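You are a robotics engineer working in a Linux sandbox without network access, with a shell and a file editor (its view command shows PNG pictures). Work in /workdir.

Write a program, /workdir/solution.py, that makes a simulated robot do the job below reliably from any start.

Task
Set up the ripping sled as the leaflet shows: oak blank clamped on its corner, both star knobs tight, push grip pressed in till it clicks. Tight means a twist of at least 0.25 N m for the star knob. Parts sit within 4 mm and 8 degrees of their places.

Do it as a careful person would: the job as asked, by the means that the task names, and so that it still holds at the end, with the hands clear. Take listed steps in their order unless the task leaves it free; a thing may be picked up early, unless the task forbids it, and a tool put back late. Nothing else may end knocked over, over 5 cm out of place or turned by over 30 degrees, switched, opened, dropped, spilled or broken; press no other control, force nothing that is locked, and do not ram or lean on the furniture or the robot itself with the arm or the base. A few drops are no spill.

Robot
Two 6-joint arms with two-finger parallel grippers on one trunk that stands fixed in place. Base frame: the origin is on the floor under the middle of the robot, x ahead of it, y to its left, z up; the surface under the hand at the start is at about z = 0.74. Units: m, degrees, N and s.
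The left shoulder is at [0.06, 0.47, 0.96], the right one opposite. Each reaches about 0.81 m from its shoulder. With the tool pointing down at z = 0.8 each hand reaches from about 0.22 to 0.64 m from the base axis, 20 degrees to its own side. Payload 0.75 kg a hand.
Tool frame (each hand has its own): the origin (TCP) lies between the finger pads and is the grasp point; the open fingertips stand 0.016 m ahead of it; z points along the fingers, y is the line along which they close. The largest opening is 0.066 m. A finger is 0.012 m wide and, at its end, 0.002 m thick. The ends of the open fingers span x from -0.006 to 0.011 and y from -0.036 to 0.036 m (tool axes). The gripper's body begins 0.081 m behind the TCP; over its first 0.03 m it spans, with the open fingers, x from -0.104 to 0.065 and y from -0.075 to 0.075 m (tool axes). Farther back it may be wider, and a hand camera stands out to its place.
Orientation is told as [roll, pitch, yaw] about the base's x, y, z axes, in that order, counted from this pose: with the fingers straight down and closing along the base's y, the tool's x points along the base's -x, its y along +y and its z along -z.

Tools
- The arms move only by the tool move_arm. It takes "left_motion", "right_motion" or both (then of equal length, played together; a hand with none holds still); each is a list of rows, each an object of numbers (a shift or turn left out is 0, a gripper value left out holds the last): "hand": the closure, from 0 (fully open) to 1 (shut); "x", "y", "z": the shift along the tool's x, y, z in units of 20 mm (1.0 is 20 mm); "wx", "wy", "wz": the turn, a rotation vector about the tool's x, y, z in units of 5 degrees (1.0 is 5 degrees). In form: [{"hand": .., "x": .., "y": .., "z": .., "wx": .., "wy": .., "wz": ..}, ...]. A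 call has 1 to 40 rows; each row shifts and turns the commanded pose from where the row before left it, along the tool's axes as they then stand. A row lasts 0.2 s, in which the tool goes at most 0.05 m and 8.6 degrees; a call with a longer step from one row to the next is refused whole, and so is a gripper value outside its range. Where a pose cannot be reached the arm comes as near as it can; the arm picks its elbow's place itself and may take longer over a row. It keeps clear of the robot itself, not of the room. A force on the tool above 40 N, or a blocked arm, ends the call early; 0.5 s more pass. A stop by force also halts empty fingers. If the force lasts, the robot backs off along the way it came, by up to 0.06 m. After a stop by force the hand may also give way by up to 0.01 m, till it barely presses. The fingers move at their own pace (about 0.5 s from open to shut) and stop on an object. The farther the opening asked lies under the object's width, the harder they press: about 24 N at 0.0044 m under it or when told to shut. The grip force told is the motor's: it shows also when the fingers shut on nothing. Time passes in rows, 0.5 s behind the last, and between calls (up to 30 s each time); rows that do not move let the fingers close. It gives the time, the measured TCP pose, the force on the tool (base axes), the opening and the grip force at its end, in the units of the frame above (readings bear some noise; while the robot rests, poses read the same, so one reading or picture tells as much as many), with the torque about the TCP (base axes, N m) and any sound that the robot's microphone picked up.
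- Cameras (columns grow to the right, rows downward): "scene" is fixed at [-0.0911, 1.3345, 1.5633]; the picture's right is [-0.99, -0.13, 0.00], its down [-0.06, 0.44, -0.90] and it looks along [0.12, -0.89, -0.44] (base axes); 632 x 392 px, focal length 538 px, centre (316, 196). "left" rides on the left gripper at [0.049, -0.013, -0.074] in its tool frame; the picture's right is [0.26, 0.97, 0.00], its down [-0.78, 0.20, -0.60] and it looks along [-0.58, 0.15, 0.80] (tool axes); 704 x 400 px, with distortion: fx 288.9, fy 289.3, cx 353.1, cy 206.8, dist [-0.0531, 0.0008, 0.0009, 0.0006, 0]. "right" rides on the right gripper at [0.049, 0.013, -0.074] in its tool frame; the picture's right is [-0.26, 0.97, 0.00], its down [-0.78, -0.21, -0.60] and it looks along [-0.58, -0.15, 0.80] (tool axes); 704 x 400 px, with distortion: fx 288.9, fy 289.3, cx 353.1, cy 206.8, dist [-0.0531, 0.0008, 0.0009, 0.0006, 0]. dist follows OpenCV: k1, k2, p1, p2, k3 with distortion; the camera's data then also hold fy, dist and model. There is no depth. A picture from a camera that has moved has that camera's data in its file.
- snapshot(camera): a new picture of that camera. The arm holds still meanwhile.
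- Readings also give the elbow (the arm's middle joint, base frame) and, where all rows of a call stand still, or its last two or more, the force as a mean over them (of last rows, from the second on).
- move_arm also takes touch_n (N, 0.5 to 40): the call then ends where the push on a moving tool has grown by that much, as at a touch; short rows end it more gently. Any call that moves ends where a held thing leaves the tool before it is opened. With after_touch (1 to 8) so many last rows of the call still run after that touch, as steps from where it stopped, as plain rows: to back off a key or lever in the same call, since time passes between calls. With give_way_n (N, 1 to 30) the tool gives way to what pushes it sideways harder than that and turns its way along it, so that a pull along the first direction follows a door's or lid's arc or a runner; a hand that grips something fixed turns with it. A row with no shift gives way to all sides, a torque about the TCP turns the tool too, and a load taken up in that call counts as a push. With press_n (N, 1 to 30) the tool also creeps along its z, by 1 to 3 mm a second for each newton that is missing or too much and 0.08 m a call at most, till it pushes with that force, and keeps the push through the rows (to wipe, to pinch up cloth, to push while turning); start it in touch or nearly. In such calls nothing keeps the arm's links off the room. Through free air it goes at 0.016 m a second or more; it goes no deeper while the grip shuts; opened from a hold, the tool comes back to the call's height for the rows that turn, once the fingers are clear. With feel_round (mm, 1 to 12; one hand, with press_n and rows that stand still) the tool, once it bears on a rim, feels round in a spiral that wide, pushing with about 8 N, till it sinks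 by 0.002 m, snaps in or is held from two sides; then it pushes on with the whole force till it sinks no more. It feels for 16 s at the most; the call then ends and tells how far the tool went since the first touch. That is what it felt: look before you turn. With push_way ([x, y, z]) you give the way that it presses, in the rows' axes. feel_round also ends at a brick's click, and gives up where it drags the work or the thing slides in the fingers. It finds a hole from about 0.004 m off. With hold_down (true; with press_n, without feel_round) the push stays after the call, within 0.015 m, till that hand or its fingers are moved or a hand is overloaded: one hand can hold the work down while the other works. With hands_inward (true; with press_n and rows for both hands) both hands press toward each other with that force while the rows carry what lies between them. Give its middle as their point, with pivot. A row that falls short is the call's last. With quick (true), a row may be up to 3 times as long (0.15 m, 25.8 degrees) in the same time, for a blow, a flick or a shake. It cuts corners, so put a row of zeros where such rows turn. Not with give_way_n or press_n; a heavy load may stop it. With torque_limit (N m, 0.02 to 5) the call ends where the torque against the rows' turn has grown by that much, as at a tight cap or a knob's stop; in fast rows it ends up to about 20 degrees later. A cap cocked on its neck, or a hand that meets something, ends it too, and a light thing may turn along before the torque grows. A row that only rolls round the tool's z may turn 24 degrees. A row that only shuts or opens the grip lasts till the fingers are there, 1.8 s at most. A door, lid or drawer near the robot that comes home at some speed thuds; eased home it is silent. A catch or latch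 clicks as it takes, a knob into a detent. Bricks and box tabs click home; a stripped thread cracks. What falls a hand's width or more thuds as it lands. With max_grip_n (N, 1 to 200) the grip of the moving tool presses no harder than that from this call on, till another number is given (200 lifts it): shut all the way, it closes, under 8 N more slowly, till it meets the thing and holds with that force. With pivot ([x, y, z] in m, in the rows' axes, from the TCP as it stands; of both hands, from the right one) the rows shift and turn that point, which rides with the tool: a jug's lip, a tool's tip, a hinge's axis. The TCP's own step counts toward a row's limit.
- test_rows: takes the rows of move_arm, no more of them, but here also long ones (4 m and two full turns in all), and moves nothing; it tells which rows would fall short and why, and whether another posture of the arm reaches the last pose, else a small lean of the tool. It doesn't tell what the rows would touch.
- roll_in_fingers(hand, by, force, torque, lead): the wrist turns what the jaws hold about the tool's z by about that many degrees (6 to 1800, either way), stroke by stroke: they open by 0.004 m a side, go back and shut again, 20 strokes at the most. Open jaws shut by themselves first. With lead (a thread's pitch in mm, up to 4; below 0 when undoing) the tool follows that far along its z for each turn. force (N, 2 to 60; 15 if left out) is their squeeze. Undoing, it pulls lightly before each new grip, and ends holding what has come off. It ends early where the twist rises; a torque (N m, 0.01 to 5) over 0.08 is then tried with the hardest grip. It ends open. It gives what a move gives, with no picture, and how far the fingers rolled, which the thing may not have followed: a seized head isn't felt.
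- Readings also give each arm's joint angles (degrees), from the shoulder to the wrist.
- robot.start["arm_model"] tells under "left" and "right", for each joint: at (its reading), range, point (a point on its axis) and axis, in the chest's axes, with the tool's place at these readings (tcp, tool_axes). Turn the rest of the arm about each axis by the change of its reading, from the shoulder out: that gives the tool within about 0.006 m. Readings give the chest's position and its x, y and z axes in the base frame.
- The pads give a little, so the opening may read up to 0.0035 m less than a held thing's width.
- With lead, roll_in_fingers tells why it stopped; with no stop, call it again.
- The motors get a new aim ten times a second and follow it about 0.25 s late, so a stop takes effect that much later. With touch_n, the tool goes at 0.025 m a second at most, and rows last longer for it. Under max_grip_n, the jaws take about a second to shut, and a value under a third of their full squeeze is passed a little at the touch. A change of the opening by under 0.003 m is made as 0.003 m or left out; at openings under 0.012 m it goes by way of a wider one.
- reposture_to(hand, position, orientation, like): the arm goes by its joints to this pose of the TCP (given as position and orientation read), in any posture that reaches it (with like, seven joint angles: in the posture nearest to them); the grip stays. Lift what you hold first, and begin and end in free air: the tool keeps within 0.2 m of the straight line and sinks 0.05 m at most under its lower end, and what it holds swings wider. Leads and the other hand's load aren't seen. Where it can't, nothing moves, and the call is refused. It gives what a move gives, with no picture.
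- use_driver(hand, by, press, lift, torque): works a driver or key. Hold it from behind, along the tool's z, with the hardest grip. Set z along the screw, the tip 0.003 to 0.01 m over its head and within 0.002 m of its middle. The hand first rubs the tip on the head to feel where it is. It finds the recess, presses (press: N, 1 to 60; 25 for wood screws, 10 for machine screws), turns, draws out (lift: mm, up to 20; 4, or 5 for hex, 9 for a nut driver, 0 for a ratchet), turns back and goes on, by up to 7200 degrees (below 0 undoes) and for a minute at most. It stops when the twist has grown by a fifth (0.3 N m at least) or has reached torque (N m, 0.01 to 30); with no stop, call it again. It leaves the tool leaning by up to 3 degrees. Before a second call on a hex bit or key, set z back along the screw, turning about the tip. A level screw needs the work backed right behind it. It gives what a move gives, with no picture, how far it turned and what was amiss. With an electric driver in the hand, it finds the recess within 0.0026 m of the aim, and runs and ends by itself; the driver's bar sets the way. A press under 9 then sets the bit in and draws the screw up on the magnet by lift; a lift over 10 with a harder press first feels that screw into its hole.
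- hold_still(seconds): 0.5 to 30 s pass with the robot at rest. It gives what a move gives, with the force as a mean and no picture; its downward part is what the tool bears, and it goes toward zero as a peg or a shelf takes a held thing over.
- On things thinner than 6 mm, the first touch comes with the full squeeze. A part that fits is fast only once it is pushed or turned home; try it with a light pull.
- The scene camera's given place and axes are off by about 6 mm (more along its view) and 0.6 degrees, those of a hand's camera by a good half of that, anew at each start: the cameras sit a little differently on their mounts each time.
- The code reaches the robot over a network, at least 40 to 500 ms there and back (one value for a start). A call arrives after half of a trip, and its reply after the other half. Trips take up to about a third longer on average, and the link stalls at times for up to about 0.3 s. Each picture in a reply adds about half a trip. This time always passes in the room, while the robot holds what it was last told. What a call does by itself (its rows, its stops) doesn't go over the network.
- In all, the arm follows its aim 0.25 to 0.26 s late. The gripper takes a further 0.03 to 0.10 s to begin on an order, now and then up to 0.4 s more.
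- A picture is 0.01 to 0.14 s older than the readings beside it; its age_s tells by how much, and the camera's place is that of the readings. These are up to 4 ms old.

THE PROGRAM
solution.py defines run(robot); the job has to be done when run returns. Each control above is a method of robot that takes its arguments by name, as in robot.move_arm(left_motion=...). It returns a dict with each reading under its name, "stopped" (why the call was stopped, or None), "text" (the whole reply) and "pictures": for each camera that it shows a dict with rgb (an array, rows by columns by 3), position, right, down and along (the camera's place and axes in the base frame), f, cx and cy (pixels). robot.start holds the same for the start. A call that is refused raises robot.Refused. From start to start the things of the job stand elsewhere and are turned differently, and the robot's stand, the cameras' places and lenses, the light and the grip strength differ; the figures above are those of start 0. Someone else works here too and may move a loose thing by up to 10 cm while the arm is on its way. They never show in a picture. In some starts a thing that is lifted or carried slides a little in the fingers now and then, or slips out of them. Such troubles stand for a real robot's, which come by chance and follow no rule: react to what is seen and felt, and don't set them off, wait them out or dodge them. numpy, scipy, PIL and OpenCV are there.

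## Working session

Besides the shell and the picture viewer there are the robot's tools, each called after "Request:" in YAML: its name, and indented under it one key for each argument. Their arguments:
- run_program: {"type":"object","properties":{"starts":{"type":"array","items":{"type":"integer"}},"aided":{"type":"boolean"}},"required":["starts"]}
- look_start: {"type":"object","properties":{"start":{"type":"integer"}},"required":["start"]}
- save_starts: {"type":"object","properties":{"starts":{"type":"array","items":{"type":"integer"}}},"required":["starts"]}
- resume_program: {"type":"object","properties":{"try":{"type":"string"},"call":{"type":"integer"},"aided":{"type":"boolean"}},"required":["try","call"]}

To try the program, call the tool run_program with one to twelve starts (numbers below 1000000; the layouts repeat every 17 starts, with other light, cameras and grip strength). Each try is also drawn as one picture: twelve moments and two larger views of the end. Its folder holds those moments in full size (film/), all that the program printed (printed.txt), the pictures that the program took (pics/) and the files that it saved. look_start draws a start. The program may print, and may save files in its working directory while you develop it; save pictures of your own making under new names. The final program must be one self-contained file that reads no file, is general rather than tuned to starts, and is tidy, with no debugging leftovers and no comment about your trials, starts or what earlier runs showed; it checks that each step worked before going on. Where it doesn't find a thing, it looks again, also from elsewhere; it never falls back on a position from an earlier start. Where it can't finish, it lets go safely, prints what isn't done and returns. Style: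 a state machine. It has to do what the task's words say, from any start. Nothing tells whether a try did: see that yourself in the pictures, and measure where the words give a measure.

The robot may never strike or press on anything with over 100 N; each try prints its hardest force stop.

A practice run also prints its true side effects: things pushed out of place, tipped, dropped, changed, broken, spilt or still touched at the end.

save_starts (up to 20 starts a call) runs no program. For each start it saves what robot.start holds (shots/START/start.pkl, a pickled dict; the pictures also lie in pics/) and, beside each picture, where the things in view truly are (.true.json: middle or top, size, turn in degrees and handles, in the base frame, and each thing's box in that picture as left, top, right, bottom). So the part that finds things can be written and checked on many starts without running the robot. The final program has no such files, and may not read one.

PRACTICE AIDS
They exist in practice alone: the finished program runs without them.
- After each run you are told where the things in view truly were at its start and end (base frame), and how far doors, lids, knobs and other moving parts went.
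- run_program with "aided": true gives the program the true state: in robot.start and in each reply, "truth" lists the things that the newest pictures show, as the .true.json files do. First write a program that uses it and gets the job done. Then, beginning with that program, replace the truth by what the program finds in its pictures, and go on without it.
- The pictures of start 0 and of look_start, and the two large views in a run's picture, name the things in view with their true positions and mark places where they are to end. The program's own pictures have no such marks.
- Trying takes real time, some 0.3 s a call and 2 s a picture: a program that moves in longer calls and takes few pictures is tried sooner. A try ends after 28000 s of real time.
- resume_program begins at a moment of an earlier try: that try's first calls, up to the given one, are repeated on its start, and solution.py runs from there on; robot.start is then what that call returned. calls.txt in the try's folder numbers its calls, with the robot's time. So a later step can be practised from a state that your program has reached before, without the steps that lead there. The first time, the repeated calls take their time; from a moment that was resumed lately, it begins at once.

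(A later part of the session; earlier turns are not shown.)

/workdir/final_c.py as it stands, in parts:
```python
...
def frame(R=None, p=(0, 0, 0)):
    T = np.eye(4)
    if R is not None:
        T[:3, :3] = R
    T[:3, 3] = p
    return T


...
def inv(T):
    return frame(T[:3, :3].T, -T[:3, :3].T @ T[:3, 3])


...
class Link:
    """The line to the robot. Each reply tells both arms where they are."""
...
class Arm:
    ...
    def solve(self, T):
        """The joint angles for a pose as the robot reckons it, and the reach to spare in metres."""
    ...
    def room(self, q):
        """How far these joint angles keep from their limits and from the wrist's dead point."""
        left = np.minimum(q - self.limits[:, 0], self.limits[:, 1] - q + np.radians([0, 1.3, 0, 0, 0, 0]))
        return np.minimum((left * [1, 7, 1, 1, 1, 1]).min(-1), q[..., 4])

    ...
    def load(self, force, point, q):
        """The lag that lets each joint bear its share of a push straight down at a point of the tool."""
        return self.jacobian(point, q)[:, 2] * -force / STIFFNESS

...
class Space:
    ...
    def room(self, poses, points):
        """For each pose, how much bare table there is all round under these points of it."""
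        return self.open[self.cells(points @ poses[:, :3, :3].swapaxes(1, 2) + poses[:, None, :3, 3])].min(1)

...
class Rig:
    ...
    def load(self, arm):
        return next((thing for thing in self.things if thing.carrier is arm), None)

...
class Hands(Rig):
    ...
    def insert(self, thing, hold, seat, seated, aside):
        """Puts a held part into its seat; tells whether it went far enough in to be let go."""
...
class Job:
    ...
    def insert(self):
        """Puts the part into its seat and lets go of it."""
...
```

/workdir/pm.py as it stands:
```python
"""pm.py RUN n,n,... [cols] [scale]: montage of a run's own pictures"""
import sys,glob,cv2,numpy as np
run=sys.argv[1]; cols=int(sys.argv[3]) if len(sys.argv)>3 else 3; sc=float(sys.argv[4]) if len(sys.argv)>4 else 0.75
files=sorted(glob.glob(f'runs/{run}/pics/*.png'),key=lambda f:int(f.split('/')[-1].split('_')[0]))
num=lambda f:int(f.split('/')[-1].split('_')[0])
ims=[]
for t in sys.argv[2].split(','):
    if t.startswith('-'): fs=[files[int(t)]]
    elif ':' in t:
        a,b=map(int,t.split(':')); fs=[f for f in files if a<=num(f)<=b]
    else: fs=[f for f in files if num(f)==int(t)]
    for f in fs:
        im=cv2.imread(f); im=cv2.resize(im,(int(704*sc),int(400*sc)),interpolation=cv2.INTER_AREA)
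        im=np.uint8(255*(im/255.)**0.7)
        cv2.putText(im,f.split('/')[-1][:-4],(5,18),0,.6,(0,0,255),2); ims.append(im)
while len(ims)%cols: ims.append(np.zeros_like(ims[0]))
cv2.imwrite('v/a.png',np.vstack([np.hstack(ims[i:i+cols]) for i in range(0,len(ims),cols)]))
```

```bash
cd /workdir && cat > t101.py <<'E'
import sys,json,glob,pickle,numpy as np
sys.path.insert(0,'src')
import final_c as S
from scipy.spatial.transform import Rotation
f=sorted(glob.glob('shots/*/start.pkl'))[0]
st=pickle.load(open(f,'rb'))
class R: start=st
L=S.Link(R)
np.set_printoptions(precision=1,suppress=True,linewidth=200)
print(np.degrees(L.arms[1].limits).T)
run=sys.argv[1]
for n in sys.argv[2].split(','):
    p=glob.glob(f'runs/{run}/pics/{int(n):03d}_*.json')[0]; j=json.load(open(p))
    arm=L.arms[0 if 'left' in p else 1]
    ax=Rotation.from_matrix(np.array([j['right'],j['down'],j['along']]).T).as_matrix()
    T=S.frame(ax,j['position'])@S.inv(arm.seat)
    q,spare=arm.solve(T)
    print(n,arm.side,'tcp',T[:3,3]*1000,'z',T[:3,2]*100,'x',T[:3,0]*100,'q',np.degrees(q),'spare',round(spare*1000,1),'room',round(np.degrees(arm.room(q)),1))
E
./py t101.py 057_start211 643,653,665,671,673,708,713,716,746,753,793,798,800,802,826,833,863,1204,1748,1755; ./py t101.py 057_start207 909,1302; sed -n 53,300p src/i_plan.py
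```

```text
[[-175. -104.    2. -175. -105. -175.]
 [ 175.   70.  178.  175.  126.  175.]]
643 right tcp [503.3 -98.7 855.9] z [  7.6   5.2 -99.6] x [-98.6 -14.5  -8.3] q [40.1 48.9 52.1 -0.6 73.7 31.8] spare 38.1 room 50.1
653 right tcp [502.3 -97.1 844.8] z [  6.7   4.9 -99.7] x [-98.6 -14.8  -7.3] q [40.2 50.1 51.9 -0.4 73.2 31.7] spare 37.7 room 49.9
665 right tcp [ 380.2 -301.7  780.1] z [-55.3 -23.  -80. ] x [-73.6 -31.6  59.9] q [26.4 44.2 85.9  2.3 86.6  2.4] spare 124.2 room 39.4
671 right tcp [497.9  33.5 891.9] z [ 52.4  15.7 -83.7] x [83.7  8.7 54. ] q [  54.8   54.5   40.5  -22.9   59.8 -125.7] spare 19.7 room 38.5
673 right tcp [498.4  33.6 846.1] z [ 52.2  14.9 -84. ] x [83.9  8.8 53.7] q [  54.8   57.5   43.4  -24.6   55.  -122.7] spare 23.7 room 41.4
708 right tcp [499.4  36.9 838.4] z [ 53.2  14.5 -83.4] x [83.3  8.7 54.7] q [  55.1   59.1   42.1  -25.6   54.8 -121.9] spare 21.8 room 40.1
713 right tcp [498.   35.5 889.3] z [ 54.4  17.6 -82.1] x [82.2  8.3 56.3] q [  55.    53.4   43.8  -24.5   56.2 -124. ] spare 24.3 room 41.8
716 right tcp [501.3  34.1 846.6] z [ 56.8  19.  -80.1] x [80.7  5.8 58.7] q [  54.9   54.9   50.   -28.7   47.8 -117.6] spare 34.3 room 47.8
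746 right tcp [502.7  35.3 838.4] z [ 57.9  19.4 -79.2] x [80.1  4.7 59.7] q [  55.    55.7   50.4  -30.1   46.2 -115.7] spare 35.1 room 46.2
753 right tcp [502.   34.6 844.9] z [ 58.2  22.5 -78.1] x [80.1  0.9 59.9] q [  54.7   53.6   53.7  -30.2   43.2 -113.3] spare 41.2 room 43.2
793 right tcp [502.2  37.2 838.8] z [ 58.   23.9 -77.9] x [79.8  2.5 60.2] q [  54.6   54.2   53.9  -30.1   41.8 -114.2] spare 41.5 room 41.8
798 right tcp [499.   34.  888.1] z [ 55.9  24.2 -79.3] x [81.6  1.  57.8] q [  54.3   49.7   52.2  -25.1   47.5 -118.7] spare 38.4 room 47.5
800 right tcp [499.2  35.7 889.1] z [ 60.    8.5 -79.5] x [ 79.2 -19.9  57.7] q [  56.8   57.3   37.3  -30.9   62.5 -104.4] spare 15.6 room 35.3
802 right tcp [499.4  34.9 841.1] z [ 60.5   8.9 -79.1] x [ 78.8 -20.5  58. ] q [ 56.8  59.3  42.7 -33.6  55.8 -99.2] spare 22.7 room 40.7
826 right tcp [501.   35.  837.7] z [ 61.1   8.8 -78.7] x [ 78.4 -20.9  58.5] q [ 56.8  59.9  42.5 -34.2  55.5 -98.6] spare 22.4 room 40.5
833 right tcp [502.   35.1 841.2] z [ 60.   10.5 -79.3] x [ 79.2 -21.8  57. ] q [ 56.4  59.1  43.  -32.7  54.8 -99.3] spare 23.1 room 41.0
863 right tcp [502.5  35.9 838.1] z [ 60.3  10.2 -79.1] x [ 79.  -21.5  57.5] q [ 56.5  59.8  42.4 -33.1  54.8 -99.2] spare 22.3 room 40.4
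1204 right tcp [502.1  36.4 844.1] z [ 62.3  14.5 -76.9] x [ 77.3 -26.5  57.6] q [ 56.4  56.7  48.3 -35.1  49.6 -93.9] spare 31.3 room 46.3
1748 right tcp [504.4  36.9 840.1] z [ 67.   21.3 -71.1] x [ 72.9 -36.8  57.7] q [ 56.2  54.   56.7 -43.   40.  -80.1] spare 47.1 room 40.0
1755 right tcp [504.7  33.  842.5] z [ 67.4  22.5 -70.4] x [ 72.6 -37.9  57.4] q [ 55.9  52.6  59.3 -44.3  38.2 -78.1] spare 52.4 room 38.2
[[-175. -104.    2. -175. -105. -175.]
 [ 175.   70.  178.  175.  126.  175.]]
909 left tcp [542.1 -12.2 858.6] z [ 59.  -12.2 -79.8] x [-78.6  13.8 -60.3] q [ 51.5  59.3  39.2 -28.2  54.9  52.2] spare 18.0 room 37.2
1302 left tcp [540.1 -13.3 856.4] z [ 59.6 -12.7 -79.3] x [-78.2  13.3 -60.9] q [ 51.8  58.7  40.9 -29.   53.5  53.5] spare 20.2 room 38.9

def span(points):
    """The least opening at which the fingers keep clear of points in the tool's frame; infinite if the palm doesn't."""
    x, y, z = points.T / MM
    x0, x1, flare = (np.interp(-z, -FINGER_SECTIONS[:, 0], column) for column in FINGER_SECTIONS[:, 1:4].T)
    return 2 * MM * (np.abs(y) - flare)[(z < 16) & (x > x0) & (x < x1)].max(initial=0) if z.min() > -60 else np.inf


def edge_grasps(tilt):
    """Further grasps of a washer at one tilt: nearer to the pads' edges, and by their lower corners alone."""
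    R, corner = rot_y(tilt) @ DOWN, np.clip(tilt / (30 * DEG), -0.8, 0.8) * -4.85 * MM
    origins = [(UP * MM - R @ (PAD + mm(aside, 0, short)), demerit)
               for aside, short, demerit in ((0, 1, 1.5), (0, 2, 4), (-3, 0, 2), (3, 0, 2), (-5.5, 0, 8), (5.5, 0, 8))]
    origins.append(((-R[0] @ [TIP_X + corner, 0, TIP], 0, (1.6 - (FINGER_TIP @ R[2]).min()) * MM), 4 + (tilt / (8 * DEG)) ** 2))
    return [(frame(R, origin), 24 * MM, demerit) for origin, demerit in origins]


def blindness(kind, grasp):
    """A demerit for a grasp in which the hand's camera sees a washer edge on, or a heel post end on."""
    facing = abs(unit(apply(grasp, EYE) - kind.middle)[2])
    if kind is POST:
        return 4 * max(1 - math.acos(facing) / (16 * DEG), 0)
    return 12 * max(0.6 - facing, 0) if kind is WASHER else 0


@functools.lru_cache(None)
def grasps(kind):
    """The grasps all round each of the kind's pinches, with their widths and demerits."""
    found = [grasp for tilt in range(-60, 61, 6) for grasp in edge_grasps(tilt * DEG)] if kind is WASHER else []
    points = kind.shape.cloud(32)
    for point, axis, width, demerit in kind.pinches:
        across = {"x": rot_z(90 * DEG), "y": np.eye(3), "z": rot_x(90 * DEG)}[axis]
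        for flip, angle in itertools.product(circle(2), circle(60)):
            R = across @ rot_y(angle) @ DOWN @ rot_z(flip)
            grasp = frame(R, mm(*point) - R @ PAD)
            cloud = apply(inv(grasp), points)
            if (0 < span(cloud) <= (width + 1.6) * MM
                    and all(np.abs(kind.alike @ grasp - other).max((1, 2)).min() > 5e-4 for other, _, _ in found)):
                found.append((grasp, width * MM, demerit))
    return [(grasp, width, demerit + blindness(kind, grasp)) for grasp, width, demerit in found]


def poise(hold, table, tools):
    """How awkward the tool's tilt is at these poses; infinite where it is too flat, or meets the table or the platform."""
    tips = np.vstack(on_fingers(FINGER_TIP, hold.width + SLACK))
    ahead, high = (tools[:, k, :3] @ CORNERS.T + tools[:, k, 3:] for k in (0, 2))
    low = np.minimum((tools[:, 2, :3] @ tips.T).min(1) + tools[:, 2, 3], high.min(1) - BODY_MARGIN)
    fine = (tools[:, 2, 2] < -0.42) & (low > table + 0.8 * MM) & ((ahead > PLATFORM[0]) | (high > PLATFORM[1])).all(1)
    tilt = np.arccos(-tools[:, 2, 2].clip(-1, 1))
    return np.where(fine, (tilt / (32 * DEG)) ** 2 + np.maximum(0.8 + tools[:, 2, :3] @ GAZE, 0), np.inf)


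def strain(hold, space, tools, rise, rough=False):
    """How awkward it is to take up or set down a part with the tool at these poses; infinite where it won't do.

    The part goes straight up or down by rise. A rough reckoning doesn't heed what stands on the table.
    """
    flat = tools.reshape(-1, 4, 4)
    cost, poised = np.full(len(flat), np.inf), poise(hold, space.table, flat)
    at = np.flatnonzero(poised < np.inf)
    if not len(at):
        return cost.reshape(tools.shape[:-2])
    ways = np.repeat(flat[at][None], 3, 0)
    ways[1, :, :3, 3] += 0.035 * hold.way_out(flat[at])
    ways[2, :, 2, 3] += rise
    q, spare = hold.arm.joints(ways)
    spare, room = spare.min(0), hold.arm.room(q).min(0)
    ok = (spare > 5 * MM) & (room > 10 * DEG) & (np.ptp(q, axis=0).max(-1) < 1)
    at, ways = at[ok], ways[:, ok]
    cost[at] = poised[at] + 4 * np.maximum(1 - spare[ok] / 0.025, 0) ** 2 + 3 * np.maximum(1 - room[ok] / (28 * DEG), 0) ** 2
    if len(at) and not rough:
        steps = [ways[0] + share * (ways[k] - ways[0]) for k, share in ((0, 0), (1, 0.3), (1, 0.7), (2, 0.3), (2, 1))]
        clear = space.gripper(np.array(steps), hold.width + SLACK).min(0)
        between = space.clear(ways[0], np.vstack(on_fingers(FINGER_SKIN[FINGER_SKIN[:, 2] < 0], max(hold.least - SLACK, 0))))
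        cost[at] += np.where((clear > 0.7 * MM) & (between > 0), 5 * np.maximum(1 - clear / (7 * MM), 0) ** 2, np.inf)
    return cost.reshape(tools.shape[:-2])


def throughout(arm, tools, costs, count):
    """For each of the tool's poses round a circle, the worst cost of turning on through so many more without a jerk."""
    q = arm.joints(tools)[0]
    smooth = np.abs(np.roll(q, -1, -2) - q).max(-1) < 2.5 * 2 * math.pi / costs.shape[-1]
    legs = np.where(smooth, np.maximum(costs, np.roll(costs, -1, -1)), np.inf)
    return np.max([np.roll(legs, -k, -1) for k in range(count)], 0)


class Plan:
    """A part, its hold, the pose at which to let go of it, the seat there if any, and the cost of the whole way."""

    def __init__(self, thing=None, hold=None, target=None, seat=None, cost=np.inf):
        self.thing, self.hold, self.target, self.seat, self.cost = thing, hold, target, seat, cost


def cheapest(plans):
    return min(plans, key=lambda plan: plan.cost, default=Plan())


class Planner:
    """Plans a part's way to a seat: at once if one hand can do it, else by a stop on the way."""

    LIFT = 0.045

    def __init__(self, arms, space, sled, thing, toll=0):
        self.arms, self.space, self.sled, self.thing, self.kind, self.toll = arms, space, sled, thing, thing.kind, toll

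    def reach(self, hold, poses, seat=None, rough=False):
        """For each pose of the part: the hold's cost with the strain there, and the best of the equal turns."""
        turns = self.kind.as_good[::-1]
        tools = poses[:, None] @ turns @ hold.shut
        costs = strain(hold, self.space, tools, seat.depth - seat.ease + 0.02 if seat else self.LIFT, rough)
        if self.kind is WASHER and not seat and self.thing.carrier not in self.arms:
            costs[~self.frees(hold, tools, poses[:, None, 2, 3])] = np.inf
        if self.kind is WASHER and seat:
            costs += max(hold.overhang(hold.shut) / MM - 5, 0) ** 2
        if seat and seat.sweep:
            costs = throughout(hold.arm, tools, costs, seat.sweep)
        return hold.cost + costs.min(1), turns[costs.argmin(1)]

    def frees(self, hold, tools, levels):
        """Whether the fingers get a washer at these levels off what it lies on: set on that, or else without catching it."""
        if hold.shallow:
            tips = on_fingers(FINGER_TIP, hold.width + 1.5 * SLACK)
            return self.space.bears(tools, tips[0], levels - 3 * MM) | self.space.bears(tools, tips[1], levels - 3 * MM)
        return self.space.clear(tools, np.vstack(on_fingers(FINGER_TIP, hold.width - SLACK / 2))) > 0

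    def over(self, seat):
        return shift(z=seat.ease) @ self.sled @ seat.pose

    def holds(self, seat=None, shunned=()):
        """All ways to take the part where it is, or to hold it in a seat; those like one that failed cost more."""
        pose, found = self.over(seat) if seat else self.thing.pose, []
        for arm in self.arms:
            for grasp, width, demerit in grasps(self.kind):
                (cost,), (turn,) = self.reach(Hold(arm, self.kind, grasp, width, demerit), pose[None], seat)
                if cost < np.inf:
                    found.append(Hold(arm, self.kind, turn @ grasp, width, cost))
        if not found and not seat:
            found = self.skewed()
        for hold, failed in itertools.product(found, shunned):
            hold.cost += 2.0 * (norm(gap(pose @ hold.grasp, failed) / [1, 1, 1, 30, 30, 30]) < 0.012)
        return sorted(found, key=lambda hold: hold.cost)

    def skewed(self):
        """Ways to take a part that is hard to reach: short of its middle, or askew so that the fingers turn it as they shut."""
        pose, options = self.thing.pose, []
        swept = np.vstack([apply(shift(z=-z) @ pose, self.kind.cloud[::2]) for z in mm(0, 6, 12, 24)])
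        yaws, leans, backs, rises = np.array(list(itertools.product(
            np.radians(range(-48, 49, 8)), np.radians([-9, 0, 9]), mm(0, 5, 10, 14), mm(0, 3.5)))).T
        turns = np.array([frame(rot_z(yaw) @ rot_x(lean)) for yaw, lean in zip(yaws, leans)])
        for grasp, width, demerit in grasps(self.kind):
            tools, costs = pose @ self.kind.alike @ grasp, demerit + 6 * abs(yaws) + 12 * abs(leans) + 400 * (backs + rises)
            for tool in tools[(tools[:, 2, 2] < -0.5) & (np.abs(tools[:, 2, 1]) < 0.13)]:
                pad = frame(rot_z(heading(tool[:3, 1]) - 90 * DEG), apply(tool, PAD))
                shut = np.repeat(tool[None], len(backs), 0)
                shut[:, :3, 3] -= backs[:, None] * tool[:3, 2] * [1, 1, 0] - rises[:, None] * UP
                askew = pad @ turns @ inv(pad) @ shut
                for arm in self.arms:
                    rough = costs + strain(Hold(arm, self.kind, grasp, width, 0), self.space, askew, self.LIFT, True)
                    options += [(rough[k], costs[k], arm, askew[k], shut[k], width) for k in np.flatnonzero(rough < np.inf)]
        found = []
        for _, cost, arm, askew, shut, width in sorted(options, key=lambda option: option[0])[:3000]:
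            wide = max(span(apply(inv(askew), swept)), width) if len(found) < 24 else np.inf
            if wide < OPEN - SLACK and span(apply(shift(z=2 * MM) @ inv(shut) @ pose, self.kind.cloud)) > 0.8 * width:
                hold = Hold(arm, self.kind, inv(pose) @ askew, wide, cost)
                hold.widest, hold.shut, hold.least = True, inv(pose) @ shut, width
                hold.cost += strain(hold, self.space, askew, self.LIFT)
                found += [hold] if hold.cost < np.inf else []
        return found

    def direct(self, holds, seat):
        best = Plan()
        for hold in holds:
            if hold.cost < best.cost:
                (cost,), (turn,) = self.reach(hold, self.over(seat)[None], seat)
                if cost < best.cost:
                    best = Plan(self.thing, hold, self.sled @ seat.pose @ turn, seat, cost)
        return best

    def stops(self, way):
        """The poses in which the part could be set down this way on free spots of the table, and their demerits."""
        cells = tuple(np.argwhere(self.space.open[::10, ::10] > 0.016).T * 10)
        spots = np.array([shift(x, y, self.space.table) for x, y in zip(Space.X[cells], Space.Y[cells])]).reshape(-1, 1, 4, 4)
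        upright = abs(way[2, 2]) > 0.99
        yaws = [0] if upright and len(self.kind.as_good) >= 24 else circle(24)[:24 // (self.kind.turns if upright else 1)]
        turned = np.array([frame(rot_z(yaw)) @ shift(*-apply(way, self.kind.middle)[:2]) @ way for yaw in yaws])
        poses = (spots @ turned).reshape(-1, 4, 4)
        room = self.space.room(poses, self.kind.cloud[::9])
        return poses[room > 10 * MM], 3 * np.maximum(1 - room[room > 10 * MM] / 0.035, 0)

    def fitness(self, hold, way):
        """A hold's cost together with its least awkwardness when the part lies this way."""
        poses = shift(x=0.5, z=self.space.table) @ way @ self.kind.as_good
        return hold.cost + poise(hold, self.space.table, poses @ hold.shut).min()

    def fittest(self, holds, way):
        """The holds that best suit the part when it lies this way."""
        costs = np.array([self.fitness(hold, way) for hold in holds])
        return [holds[k] for k in np.argsort(costs)[:24] if costs[k] < np.inf]

    def righting(self):
        """The holds with which the part could go on to a further stop, in its usual rest."""
        holds = [Hold(arm, self.kind, *grasp) for arm in self.arms for grasp in grasps(self.kind)]
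        for hold in holds:
            hold.cost = 14 + self.fitness(hold, self.kind.rests[0])
        return holds

    def detour(self, poses, number):
        """A guess at what is left to do from poses of this rest that no hand can take the part to its seat from."""
        return 25 + 20 * number + 40 * np.max([np.linalg.norm(poses[..., :3, 3] - arm.shoulder, axis=-1) for arm in self.arms], 0)

    def by_stop(self, holds, ends, number):
        """The best way by a stop in one of the part's rests; failing that, a stop that eases the way."""
        way, pose = self.kind.rests[number], self.thing.pose
        holds, ends, (poses, demerits) = self.fittest(holds, way), self.fittest(ends, way), self.stops(way)
        if not holds or not len(poses):
            return Plan()
        ends += self.fittest(self.righting(), way) if number else []
        demerits += 2 + 2 * number + (4 if self.kind in (POST, WASHER) else 0)
        detour = self.detour(poses, number)
        if self.thing.carrier not in self.arms:
            detour[detour > self.detour(pose, self.kind.lying(pose)) - 2] = np.inf

        def costs(chosen, rough):
            down = [self.reach(hold, poses[chosen], rough=rough) for hold in holds]
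            onward = [self.reach(hold, poses[chosen], rough=rough)[0] for hold in ends]
            return np.array([cost for cost, _ in down]) + np.min(onward + [detour[chosen]], 0) + demerits[chosen], down

        order, best = np.argsort(costs(np.arange(len(poses)), True)[0].min(0)), Plan()
        for chosen in (order[:30], order[30:200:5], order[200:2000:50]):
            if len(chosen) and best.cost > 15:
                total, down = costs(chosen, False)
                h, k = np.unravel_index(total.argmin(), total.shape)
                best = cheapest([best, Plan(self.thing, holds[h], poses[chosen[k]] @ down[h][1][k], None, total[h, k])])
        return best

    def indirect(self, holds, seat):
        """The best way by a stop on the table."""
        ends, best = self.holds(seat), Plan()
        for number in range(1 if self.kind is WASHER else len(self.kind.rests)):
            if best.cost > 4 + 2 * number:
                best = cheapest([best, self.by_stop(holds, ends, number)])
        return best

    def way(self, holds, seat):
        """The best way; one by a stop has to be better by the toll."""
        plan = self.direct(holds, seat)
        other = Plan() if plan.cost < 7 + self.toll else self.indirect(holds, seat)
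        return other if other.cost + self.toll < plan.cost else plan
```

```bash
cd /workdir && grep -n "def tell_plan" -A14 src/*.py | cut -c1-260; for r in runs/04[2-7]_start* runs/05[0-6]_start*; do [ -f $r/log.txt ] && awk -v r=$r '/PLAN/{w=($0~/washer/); if(w){gsub(/ +/," "); printf "\n%s %s ::", substr(r,6), substr($0,1,150)}} w&&/NOT IN/{printf " X"} w&&/  IN /{printf " ok"} w&&/REDIP/{printf " r"} ' $r/log.txt; done | cut -c1-200 | tail -75
```

```text
src/z_dev.py:29:def tell_plan(plan):  #dev
src/z_dev.py-30-    tilt = lambda T: round(math.degrees(math.acos(min(1, -T[2, 2]))))  #dev
src/z_dev.py-31-    say("PLAN", plan.thing.kind.name, plan.thing.middle / MM, plan.hold.arm.side, "tilt", tilt(plan.thing.pose @ plan.hold.grasp), ">" if plan.seat else "~", tilt(plan.target @ plan.hold.grasp), "pad", apply(plan.hold.grasp, PAD) / MM, "cost", 
src/z_dev.py-32-def debug(robot):  #dev
src/z_dev.py-33-    LOG["robot"], LOG["reply"] = robot, robot.start; t0 = time.process_time()  #dev
src/z_dev.py-34-    if not RESUME:  #dev
src/z_dev.py-35-        job = Job(robot); state = job.survey  #dev
src/z_dev.py-36-    else:  #dev
src/z_dev.py-37-        old = min((pickle.load(open(f"/workdir/v/ck/{name}.pkl", "rb")) for name in RESUME), key=lambda old: abs(old["clock"] - robot.start["clock"])); LOG.update(clutter=old["clutter"], bare=old["bare"], count=old["call"])  #dev
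src/z_dev.py-38-        job = Loader(io.BytesIO(old["data"])).load(); PATCH(job); job.rig.remap(); state = getattr(job, old["state"]); say("RESUMED", old["call"], old["clock"], robot.start["clock"])  #dev
src/z_dev.py-39-    try:  #dev
src/z_dev.py-40-        job.run(state)  #dev
src/z_dev.py-41-    except Exception:  #dev
src/z_dev.py-42-        say("CRASH", traceback.format_exc())  #dev
src/z_dev.py-43-    finally:  #dev

044_start165 [477] PLAN washer [ 263. -213.9 752.7] right tilt 13 > 12 pad [ 0. -0. 1.] cost 1.41 to [447.5 4.5 826.2] :: ok
044_start165 [507] PLAN washer [ 326.4 -208.2 753.1] right tilt 45 > 48 pad [0. 0. 1.] cost 7.39 to [448. 144.3 826.2] ::
044_start165 [510] PLAN washer [ 326.3 -208.1 753.2] right tilt 42 > 42 pad [-1.9 -1.1 3. ] cost 8.83 to [448. 144.3 826.2] :: ok
044_start166 [516] PLAN washer [ 378.7 -358.6 752.7] right tilt 2 > 0 pad [0. 0. 1.] cost 0.14 to [ 502.8 -143.7 825.1] :: ok
044_start166 [550] PLAN washer [ 322.8 -358.4 752.1] right tilt 22 > 24 pad [0. 0. 1.] cost 2.21 to [503.1 -3.6 825.1] :: ok
044_start167 [509] PLAN washer [ 318.8 -260.7 754. ] right tilt 12 > 12 pad [0. 0. 1.] cost 1.10 to [498.5 -44.8 826.4] :: ok
044_start167 [538] PLAN washer [ 363.1 -262.1 754. ] right tilt 42 > 42 pad [-1.9 1.1 3. ] cost 6.74 to [498.8 95.2 826.5] ::
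044_start167 [570] PLAN washer [ 379.2 -279.5 742.9] right tilt 3 ~ 0 pad [0. 0. 5.6] cost 25.00 to [300. -75. 739.4] ::
044_start167 [573] PLAN washer [ 378.7 -279.8 743.5] right tilt 5 ~ 6 pad [-0.1 0.5 6.1] cost 24.97 to [350. 50. 739.4] ::
044_start167 [596] PLAN washer [352.4 52.6 741.4] left tilt 0 > 0 pad [0. 0. 5.6] cost 7.41 to [498.8 95.2 826.5] :: ok
044_start168 [525] PLAN washer [ 323.2 -310.4 753.7] right tilt 5 > 6 pad [ 0. -0. 1.] cost 0.69 to [497.1 -96.6 826.8] :: ok
044_start168 [551] PLAN washer [ 374.4 -311.8 754.1] right tilt 28 > 30 pad [0. 0. 1.] cost 3.71 to [496. 43.6 826.9] :: ok
044_start169 [543] PLAN washer [ 386.3 -258. 754.5] right tilt 9 > 12 pad [0. 0. 1.] cost 1.31 to [502.2 -43.8 827.4] :: ok
044_start169 [572] PLAN washer [ 324.9 -259.8 754.4] right tilt 43 > 42 pad [-0. 0. 1.] cost 8.10 to [501.9 96.9 827.4] :: ok
044_start170 [599] PLAN washer [ 270.6 -309.6 755. ] right tilt 1 > 0 pad [0. 0. 1.] cost 0.64 to [447.9 -93.9 828.3] :: ok
044_start170 [633] PLAN washer [ 326.5 -309.3 755.2] right tilt 23 > 24 pad [0. 0. 1.] cost 2.31 to [447.1 46.1 828.3] :: ok
047_start183 [550] PLAN washer [ 322.5 -358.4 752.1] right tilt 3 > 0 pad [0. 0. 1.] cost 0.65 to [ 501. -143. 824.5] :: ok
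047_start183 [586] PLAN washer [ 378. -358.4 753.1] right tilt 23 > 24 pad [0. 0. 1.] cost 1.89 to [501.8 -3.7 824.5] :: ok
047_start184 [567] PLAN washer [ 318.7 -260.5 754.6] right tilt 12 > 12 pad [0. 0. 1.] cost 1.10 to [496.9 -46.1 827.1] :: ok
047_start184 [593] PLAN washer [ 363.1 -262. 754.8] right tilt 41 > 42 pad [-1.9 1.1 3. ] cost 6.11 to [497.7 93.8 827.2] :: ok
047_start185 [563] PLAN washer [ 322.8 -310.3 754.2] right tilt 0 > 0 pad [0. 0. 1.] cost 0.41 to [494.6 -95.3 827.7] :: ok
047_start185 [595] PLAN washer [ 374. -311.6 754.5] right tilt 30 > 30 pad [ 0. -0. 1.] cost 3.29 to [492.3 44.2 827.8] :: ok
047_start186 [572] PLAN washer [ 323.3 -259.7 750.8] right tilt 11 > 12 pad [0. 0. 1.] cost 0.99 to [504.7 -43.3 825.1] :: ok
047_start186 [600] PLAN washer [ 384.8 -258. 751.1] right tilt 41 > 42 pad [-1.9 -1.1 3. ] cost 6.76 to [503. 95.2 825.1] :: ok
047_start187 [528] PLAN washer [ 270.6 -309.6 754.4] right tilt 0 > 0 pad [0. 0. 1.] cost 0.53 to [448. -92.7 827.3] :: ok
047_start187 [553] PLAN washer [ 326.5 -309.1 755. ] right tilt 21 > 24 pad [0. 0. 1.] cost 2.03 to [446. 46.2 827.3] :: ok
047_start188 [511] PLAN washer [ 386.8 -257.4 757. ] right tilt 15 > 18 pad [0. 0. 1.] cost 1.80 to [507.7 -40.2 828.9] :: ok
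047_start188 [542] PLAN washer [ 330.7 -257.8 756.9] right tilt 46 > 48 pad [-1.7 1. 3.2] cost 7.75 to [506.1 99.7 828.9] ::
047_start188 [545] PLAN washer [ 330.3 -257.2 755.9] right tilt 42 > 42 pad [-1.9 1.1 3. ] cost 9.21 to [506.1 99.7 828.9] :: ok
050_start190 [629] PLAN washer [ 433.5 -360.9 754.2] right tilt 4 > 6 pad [ 0. -0. 1.] cost 0.10 to [ 547.3 -144.1 826.2] :: r ok
050_start190 [669] PLAN washer [ 382. -360.8 753.4] right tilt 29 > 30 pad [ 0. -0. 1.] cost 3.42 to [547.4 -3.9 826.2] :: ok
050_start192 [508] PLAN washer [ 316.8 -362.5 754.1] right tilt 1 > 0 pad [0. 0. 1.] cost 0.27 to [ 498.3 -150.9 828.8] :: ok
050_start192 [537] PLAN washer [ 364. -361.1 755.4] right tilt 17 > 18 pad [0. 0. 1.] cost 1.33 to [500.4 -11.7 828.9] :: ok
051_start192 [566] PLAN washer [ 500. -153.3 895. ] right tilt 9 > 11 pad [ 0.1 -0.8 0. ] cost 1.24 to [ 499. -151.3 828.8] :: ok
051_start192 [582] PLAN washer [ 364. -361.1 755.4] right tilt 17 > 18 pad [0. 0. 1.] cost 1.35 to [500.6 -11.3 828.9] ::
052_start184 [613] PLAN washer [498.3 -46.1 890.1] right tilt 19 > 20 pad [-0.1 -0.1 -0.4] cost 1.62 to [496.5 -45.5 827.1] :: ok
052_start184 [633] PLAN washer [ 363.1 -262. 754.8] right tilt 41 > 42 pad [-1.9 1.1 3. ] cost 6.11 to [497.7 93.8 827.2] ::
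052_start184 [695] PLAN washer [497. -46.5 829.1] right tilt 12 ~ 12 pad [-0.8 -0.8 6.5] cost 26.26 to [300. -75. 740.2] ::
053_start184 [596] PLAN washer [497. -47. 890.8] right tilt 22 > 26 pad [ 0.3 -0.3 -0.2] cost 2.01 to [496.7 -45.6 827.1] :: ok
053_start184 [614] PLAN washer [ 363.1 -262. 754.8] right tilt 41 > 42 pad [-1.9 1.1 3. ] cost 6.11 to [497.6 93.8 827.2] :: ok
054_start192 [551] PLAN washer [ 364. -361.1 755.4] right tilt 17 > 18 pad [0. 0. 1.] cost 1.32 to [500.3 -11.7 828.9] ::
054_start192 [591] PLAN washer [ 498.7 -154.2 830.8] right tilt 0 ~ 0 pad [0. 0. 5.6] cost 28.73 to [325. 25. 741.9] ::
054_start192 [669] PLAN washer [489.9 28.4 765.3] left tilt 12 ~ 12 pad [ 0.5 -0.9 6.5] cost 27.27 to [350. -50. 741.9] ::
054_start192 [688] PLAN washer [489.8 27.7 764.8] left tilt 12 ~ 12 pad [ 0.5 -0.9 6.5] cost 29.29 to [350. -50. 741.9] ::
054_start192 [866] PLAN washer [ 495.5 -153.2 829.8] right tilt 3 > 0 pad [ 0. -0. 1.] cost 0.40 to [ 497.7 -153.9 828.8] ::
055_start195 [537] PLAN washer [ 326.5 -256.5 754. ] right tilt 12 > 12 pad [0. 0. 1.] cost 1.54 to [504.5 -40.7 827.2] :: ok
055_start195 [572] PLAN washer [ 385.2 -257.1 754.4] right tilt 46 > 48 pad [-1.7 1. 3.2] cost 7.68 to [503.9 99.3 827.1] ::
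055_start195 [575] PLAN washer [ 385. -256.9 753.9] right tilt 48 > 48 pad [-1.4 1.4 3.2] cost 8.90 to [503.9 99.3 827.1] :: ok
055_start196 [491] PLAN washer [ 373.2 -357.2 752.9] right tilt 2 > 0 pad [0. 0. 1.] cost 0.36 to [ 499. -144.7 825.9] :: ok
055_start196 [516] PLAN washer [ 326.9 -359.2 752.7] right tilt 23 > 24 pad [0. 0. 1.] cost 2.20 to [498.9 -4.9 825.9] :: ok
055_start197 [563] PLAN washer [ 337.3 -255.4 754.7] right tilt 17 > 18 pad [0. 0. 1.] cost 1.48 to [503.8 -40.2 827.4] :: ok
055_start197 [595] PLAN washer [ 379.8 -249.7 753. ] right tilt 6 > 48 pad [ 3.7 -0. 5.1] cost 14.24 to [502.3 100.2 827.3] ::
055_start197 [598] PLAN washer [ 379.7 -249.9 752.5] right tilt 21 > 60 pad [2.7 0.7 5.8] cost 15.94 to [502.3 100.2 827.3] ::
055_start197 [628] PLAN washer [ 389.2 -236.7 746.7] right tilt 42 > 42 pad [0.6 2.2 3. ] cost 12.78 to [502.3 100.2 827.3] :: r r X r r X r ok
055_start197 [778] PLAN washer [489.6 192.5 744.5] left tilt 7 > 6 pad [0. 0.5 6.1] cost 5.92 to [502.8 100.6 827.3] :: ok
055_start198 [512] PLAN washer [ 372.2 -412.5 750.1] right tilt 2 > 6 pad [0. 0. 1.] cost 0.73 to [ 496.5 -200.7 823. ] :: ok
055_start198 [541] PLAN washer [ 313.9 -413.4 751. ] right tilt 10 > 12 pad [0. 0. 1.] cost 0.77 to [497.5 -60.7 822.9] :: ok
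055_start199 [691] PLAN washer [ 262.9 -213.6 752.7] right tilt 16 > 18 pad [0. 0. 1.] cost 1.46 to [449.6 6.7 825.9] :: ok
055_start199 [726] PLAN washer [ 326.2 -207.9 753.3] right tilt 42 > 48 pad [0. 0. 1.] cost 7.13 to [448.4 144.4 825.8] ::
055_start199 [729] PLAN washer [ 326.1 -208. 753. ] right tilt 42 > 42 pad [-1.9 -1.1 3. ] cost 9.50 to [448.4 144.4 825.8] :: ok
055_start200 [601] PLAN washer [ 322.2 -357.9 752. ] right tilt 1 > 0 pad [0. 0. 1.] cost 0.55 to [ 502.7 -142.6 825.7] :: ok
055_start200 [635] PLAN washer [ 378.1 -357.9 752.4] right tilt 24 > 24 pad [0. 0. 1.] cost 2.07 to [502.9 -2.3 825.7] :: ok
056_start201 [670] PLAN washer [ 318.7 -261.1 753.5] right tilt 10 > 12 pad [0. 0. 1.] cost 1.07 to [497.5 -45.6 826. ] :: ok
056_start201 [701] PLAN washer [ 363. -262.6 753.6] right tilt 41 > 42 pad [-0. 0. 1.] cost 4.83 to [497.5 94.8 826.1] :: r ok
056_start202 [503] PLAN washer [ 321.6 -311.1 756.5] right tilt 5 > 6 pad [ 0. -0. 1.] cost 0.06 to [497.1 -96.3 828.3] :: ok
056_start202 [528] PLAN washer [ 372.5 -312.6 756.6] right tilt 36 > 36 pad [0. 0. 1.] cost 2.94 to [496. 43.2 828.4] :: ok
056_start203 [849] PLAN washer [ 323.5 -260. 753.5] right tilt 10 > 12 pad [0. 0. 1.] cost 0.87 to [501.8 -45.9 826.3] :: ok
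056_start203 [882] PLAN washer [ 384.5 -258.4 753.8] right tilt 40 > 42 pad [-1.9 1.1 3. ] cost 6.07 to [502. 94. 826.3] :: ok
056_start204 [539] PLAN washer [ 271.1 -310.2 753.8] right tilt 1 > 0 pad [0. 0. 1.] cost 0.44 to [448.5 -95.1 826.2] :: ok
056_start204 [570] PLAN washer [ 327. -309.9 754.4] right tilt 20 > 24 pad [0. 0. 1.] cost 1.82 to [447.9 43.5 826.2] :: ok
056_start205 [577] PLAN washer [ 386.5 -256.5 753.4] right tilt 16 > 18 pad [0. 0. 1.] cost 1.77 to [507.6 -40.2 826.5] :: ok
056_start205 [610] PLAN washer [ 330.6 -257.3 753.3] right tilt 42 > 42 pad [-1.9 -1.1 3. ] cost 8.92 to [507.3 100.6 826.5] :: ok
056_start206 [519] PLAN washer [ 328.3 -411.1 752.9] right tilt 1 > 0 pad [0. 0. 1.] cost 0.22 to [ 451.7 -195.5 825.1] :: ok
056_start206 [551] PLAN washer [ 272.7 -411. 752.8] right tilt 5 > 6 pad [0. 0. 1.] cost 0.41 to [451. -55.8 825.1] :: ok
```

```bash
cd /workdir && ./py pm.py 057_start211 1835,1838,1847,1861,1864,1873,1885,1888,1895,1907,1912,1920,1932,1939,1952,1954,2074,2087,2096,2099,2106,2115,2121,2138,2151,2158,2175,2189,2198,2200,2212,2218 4 0.6
```

```text
(no output)
```

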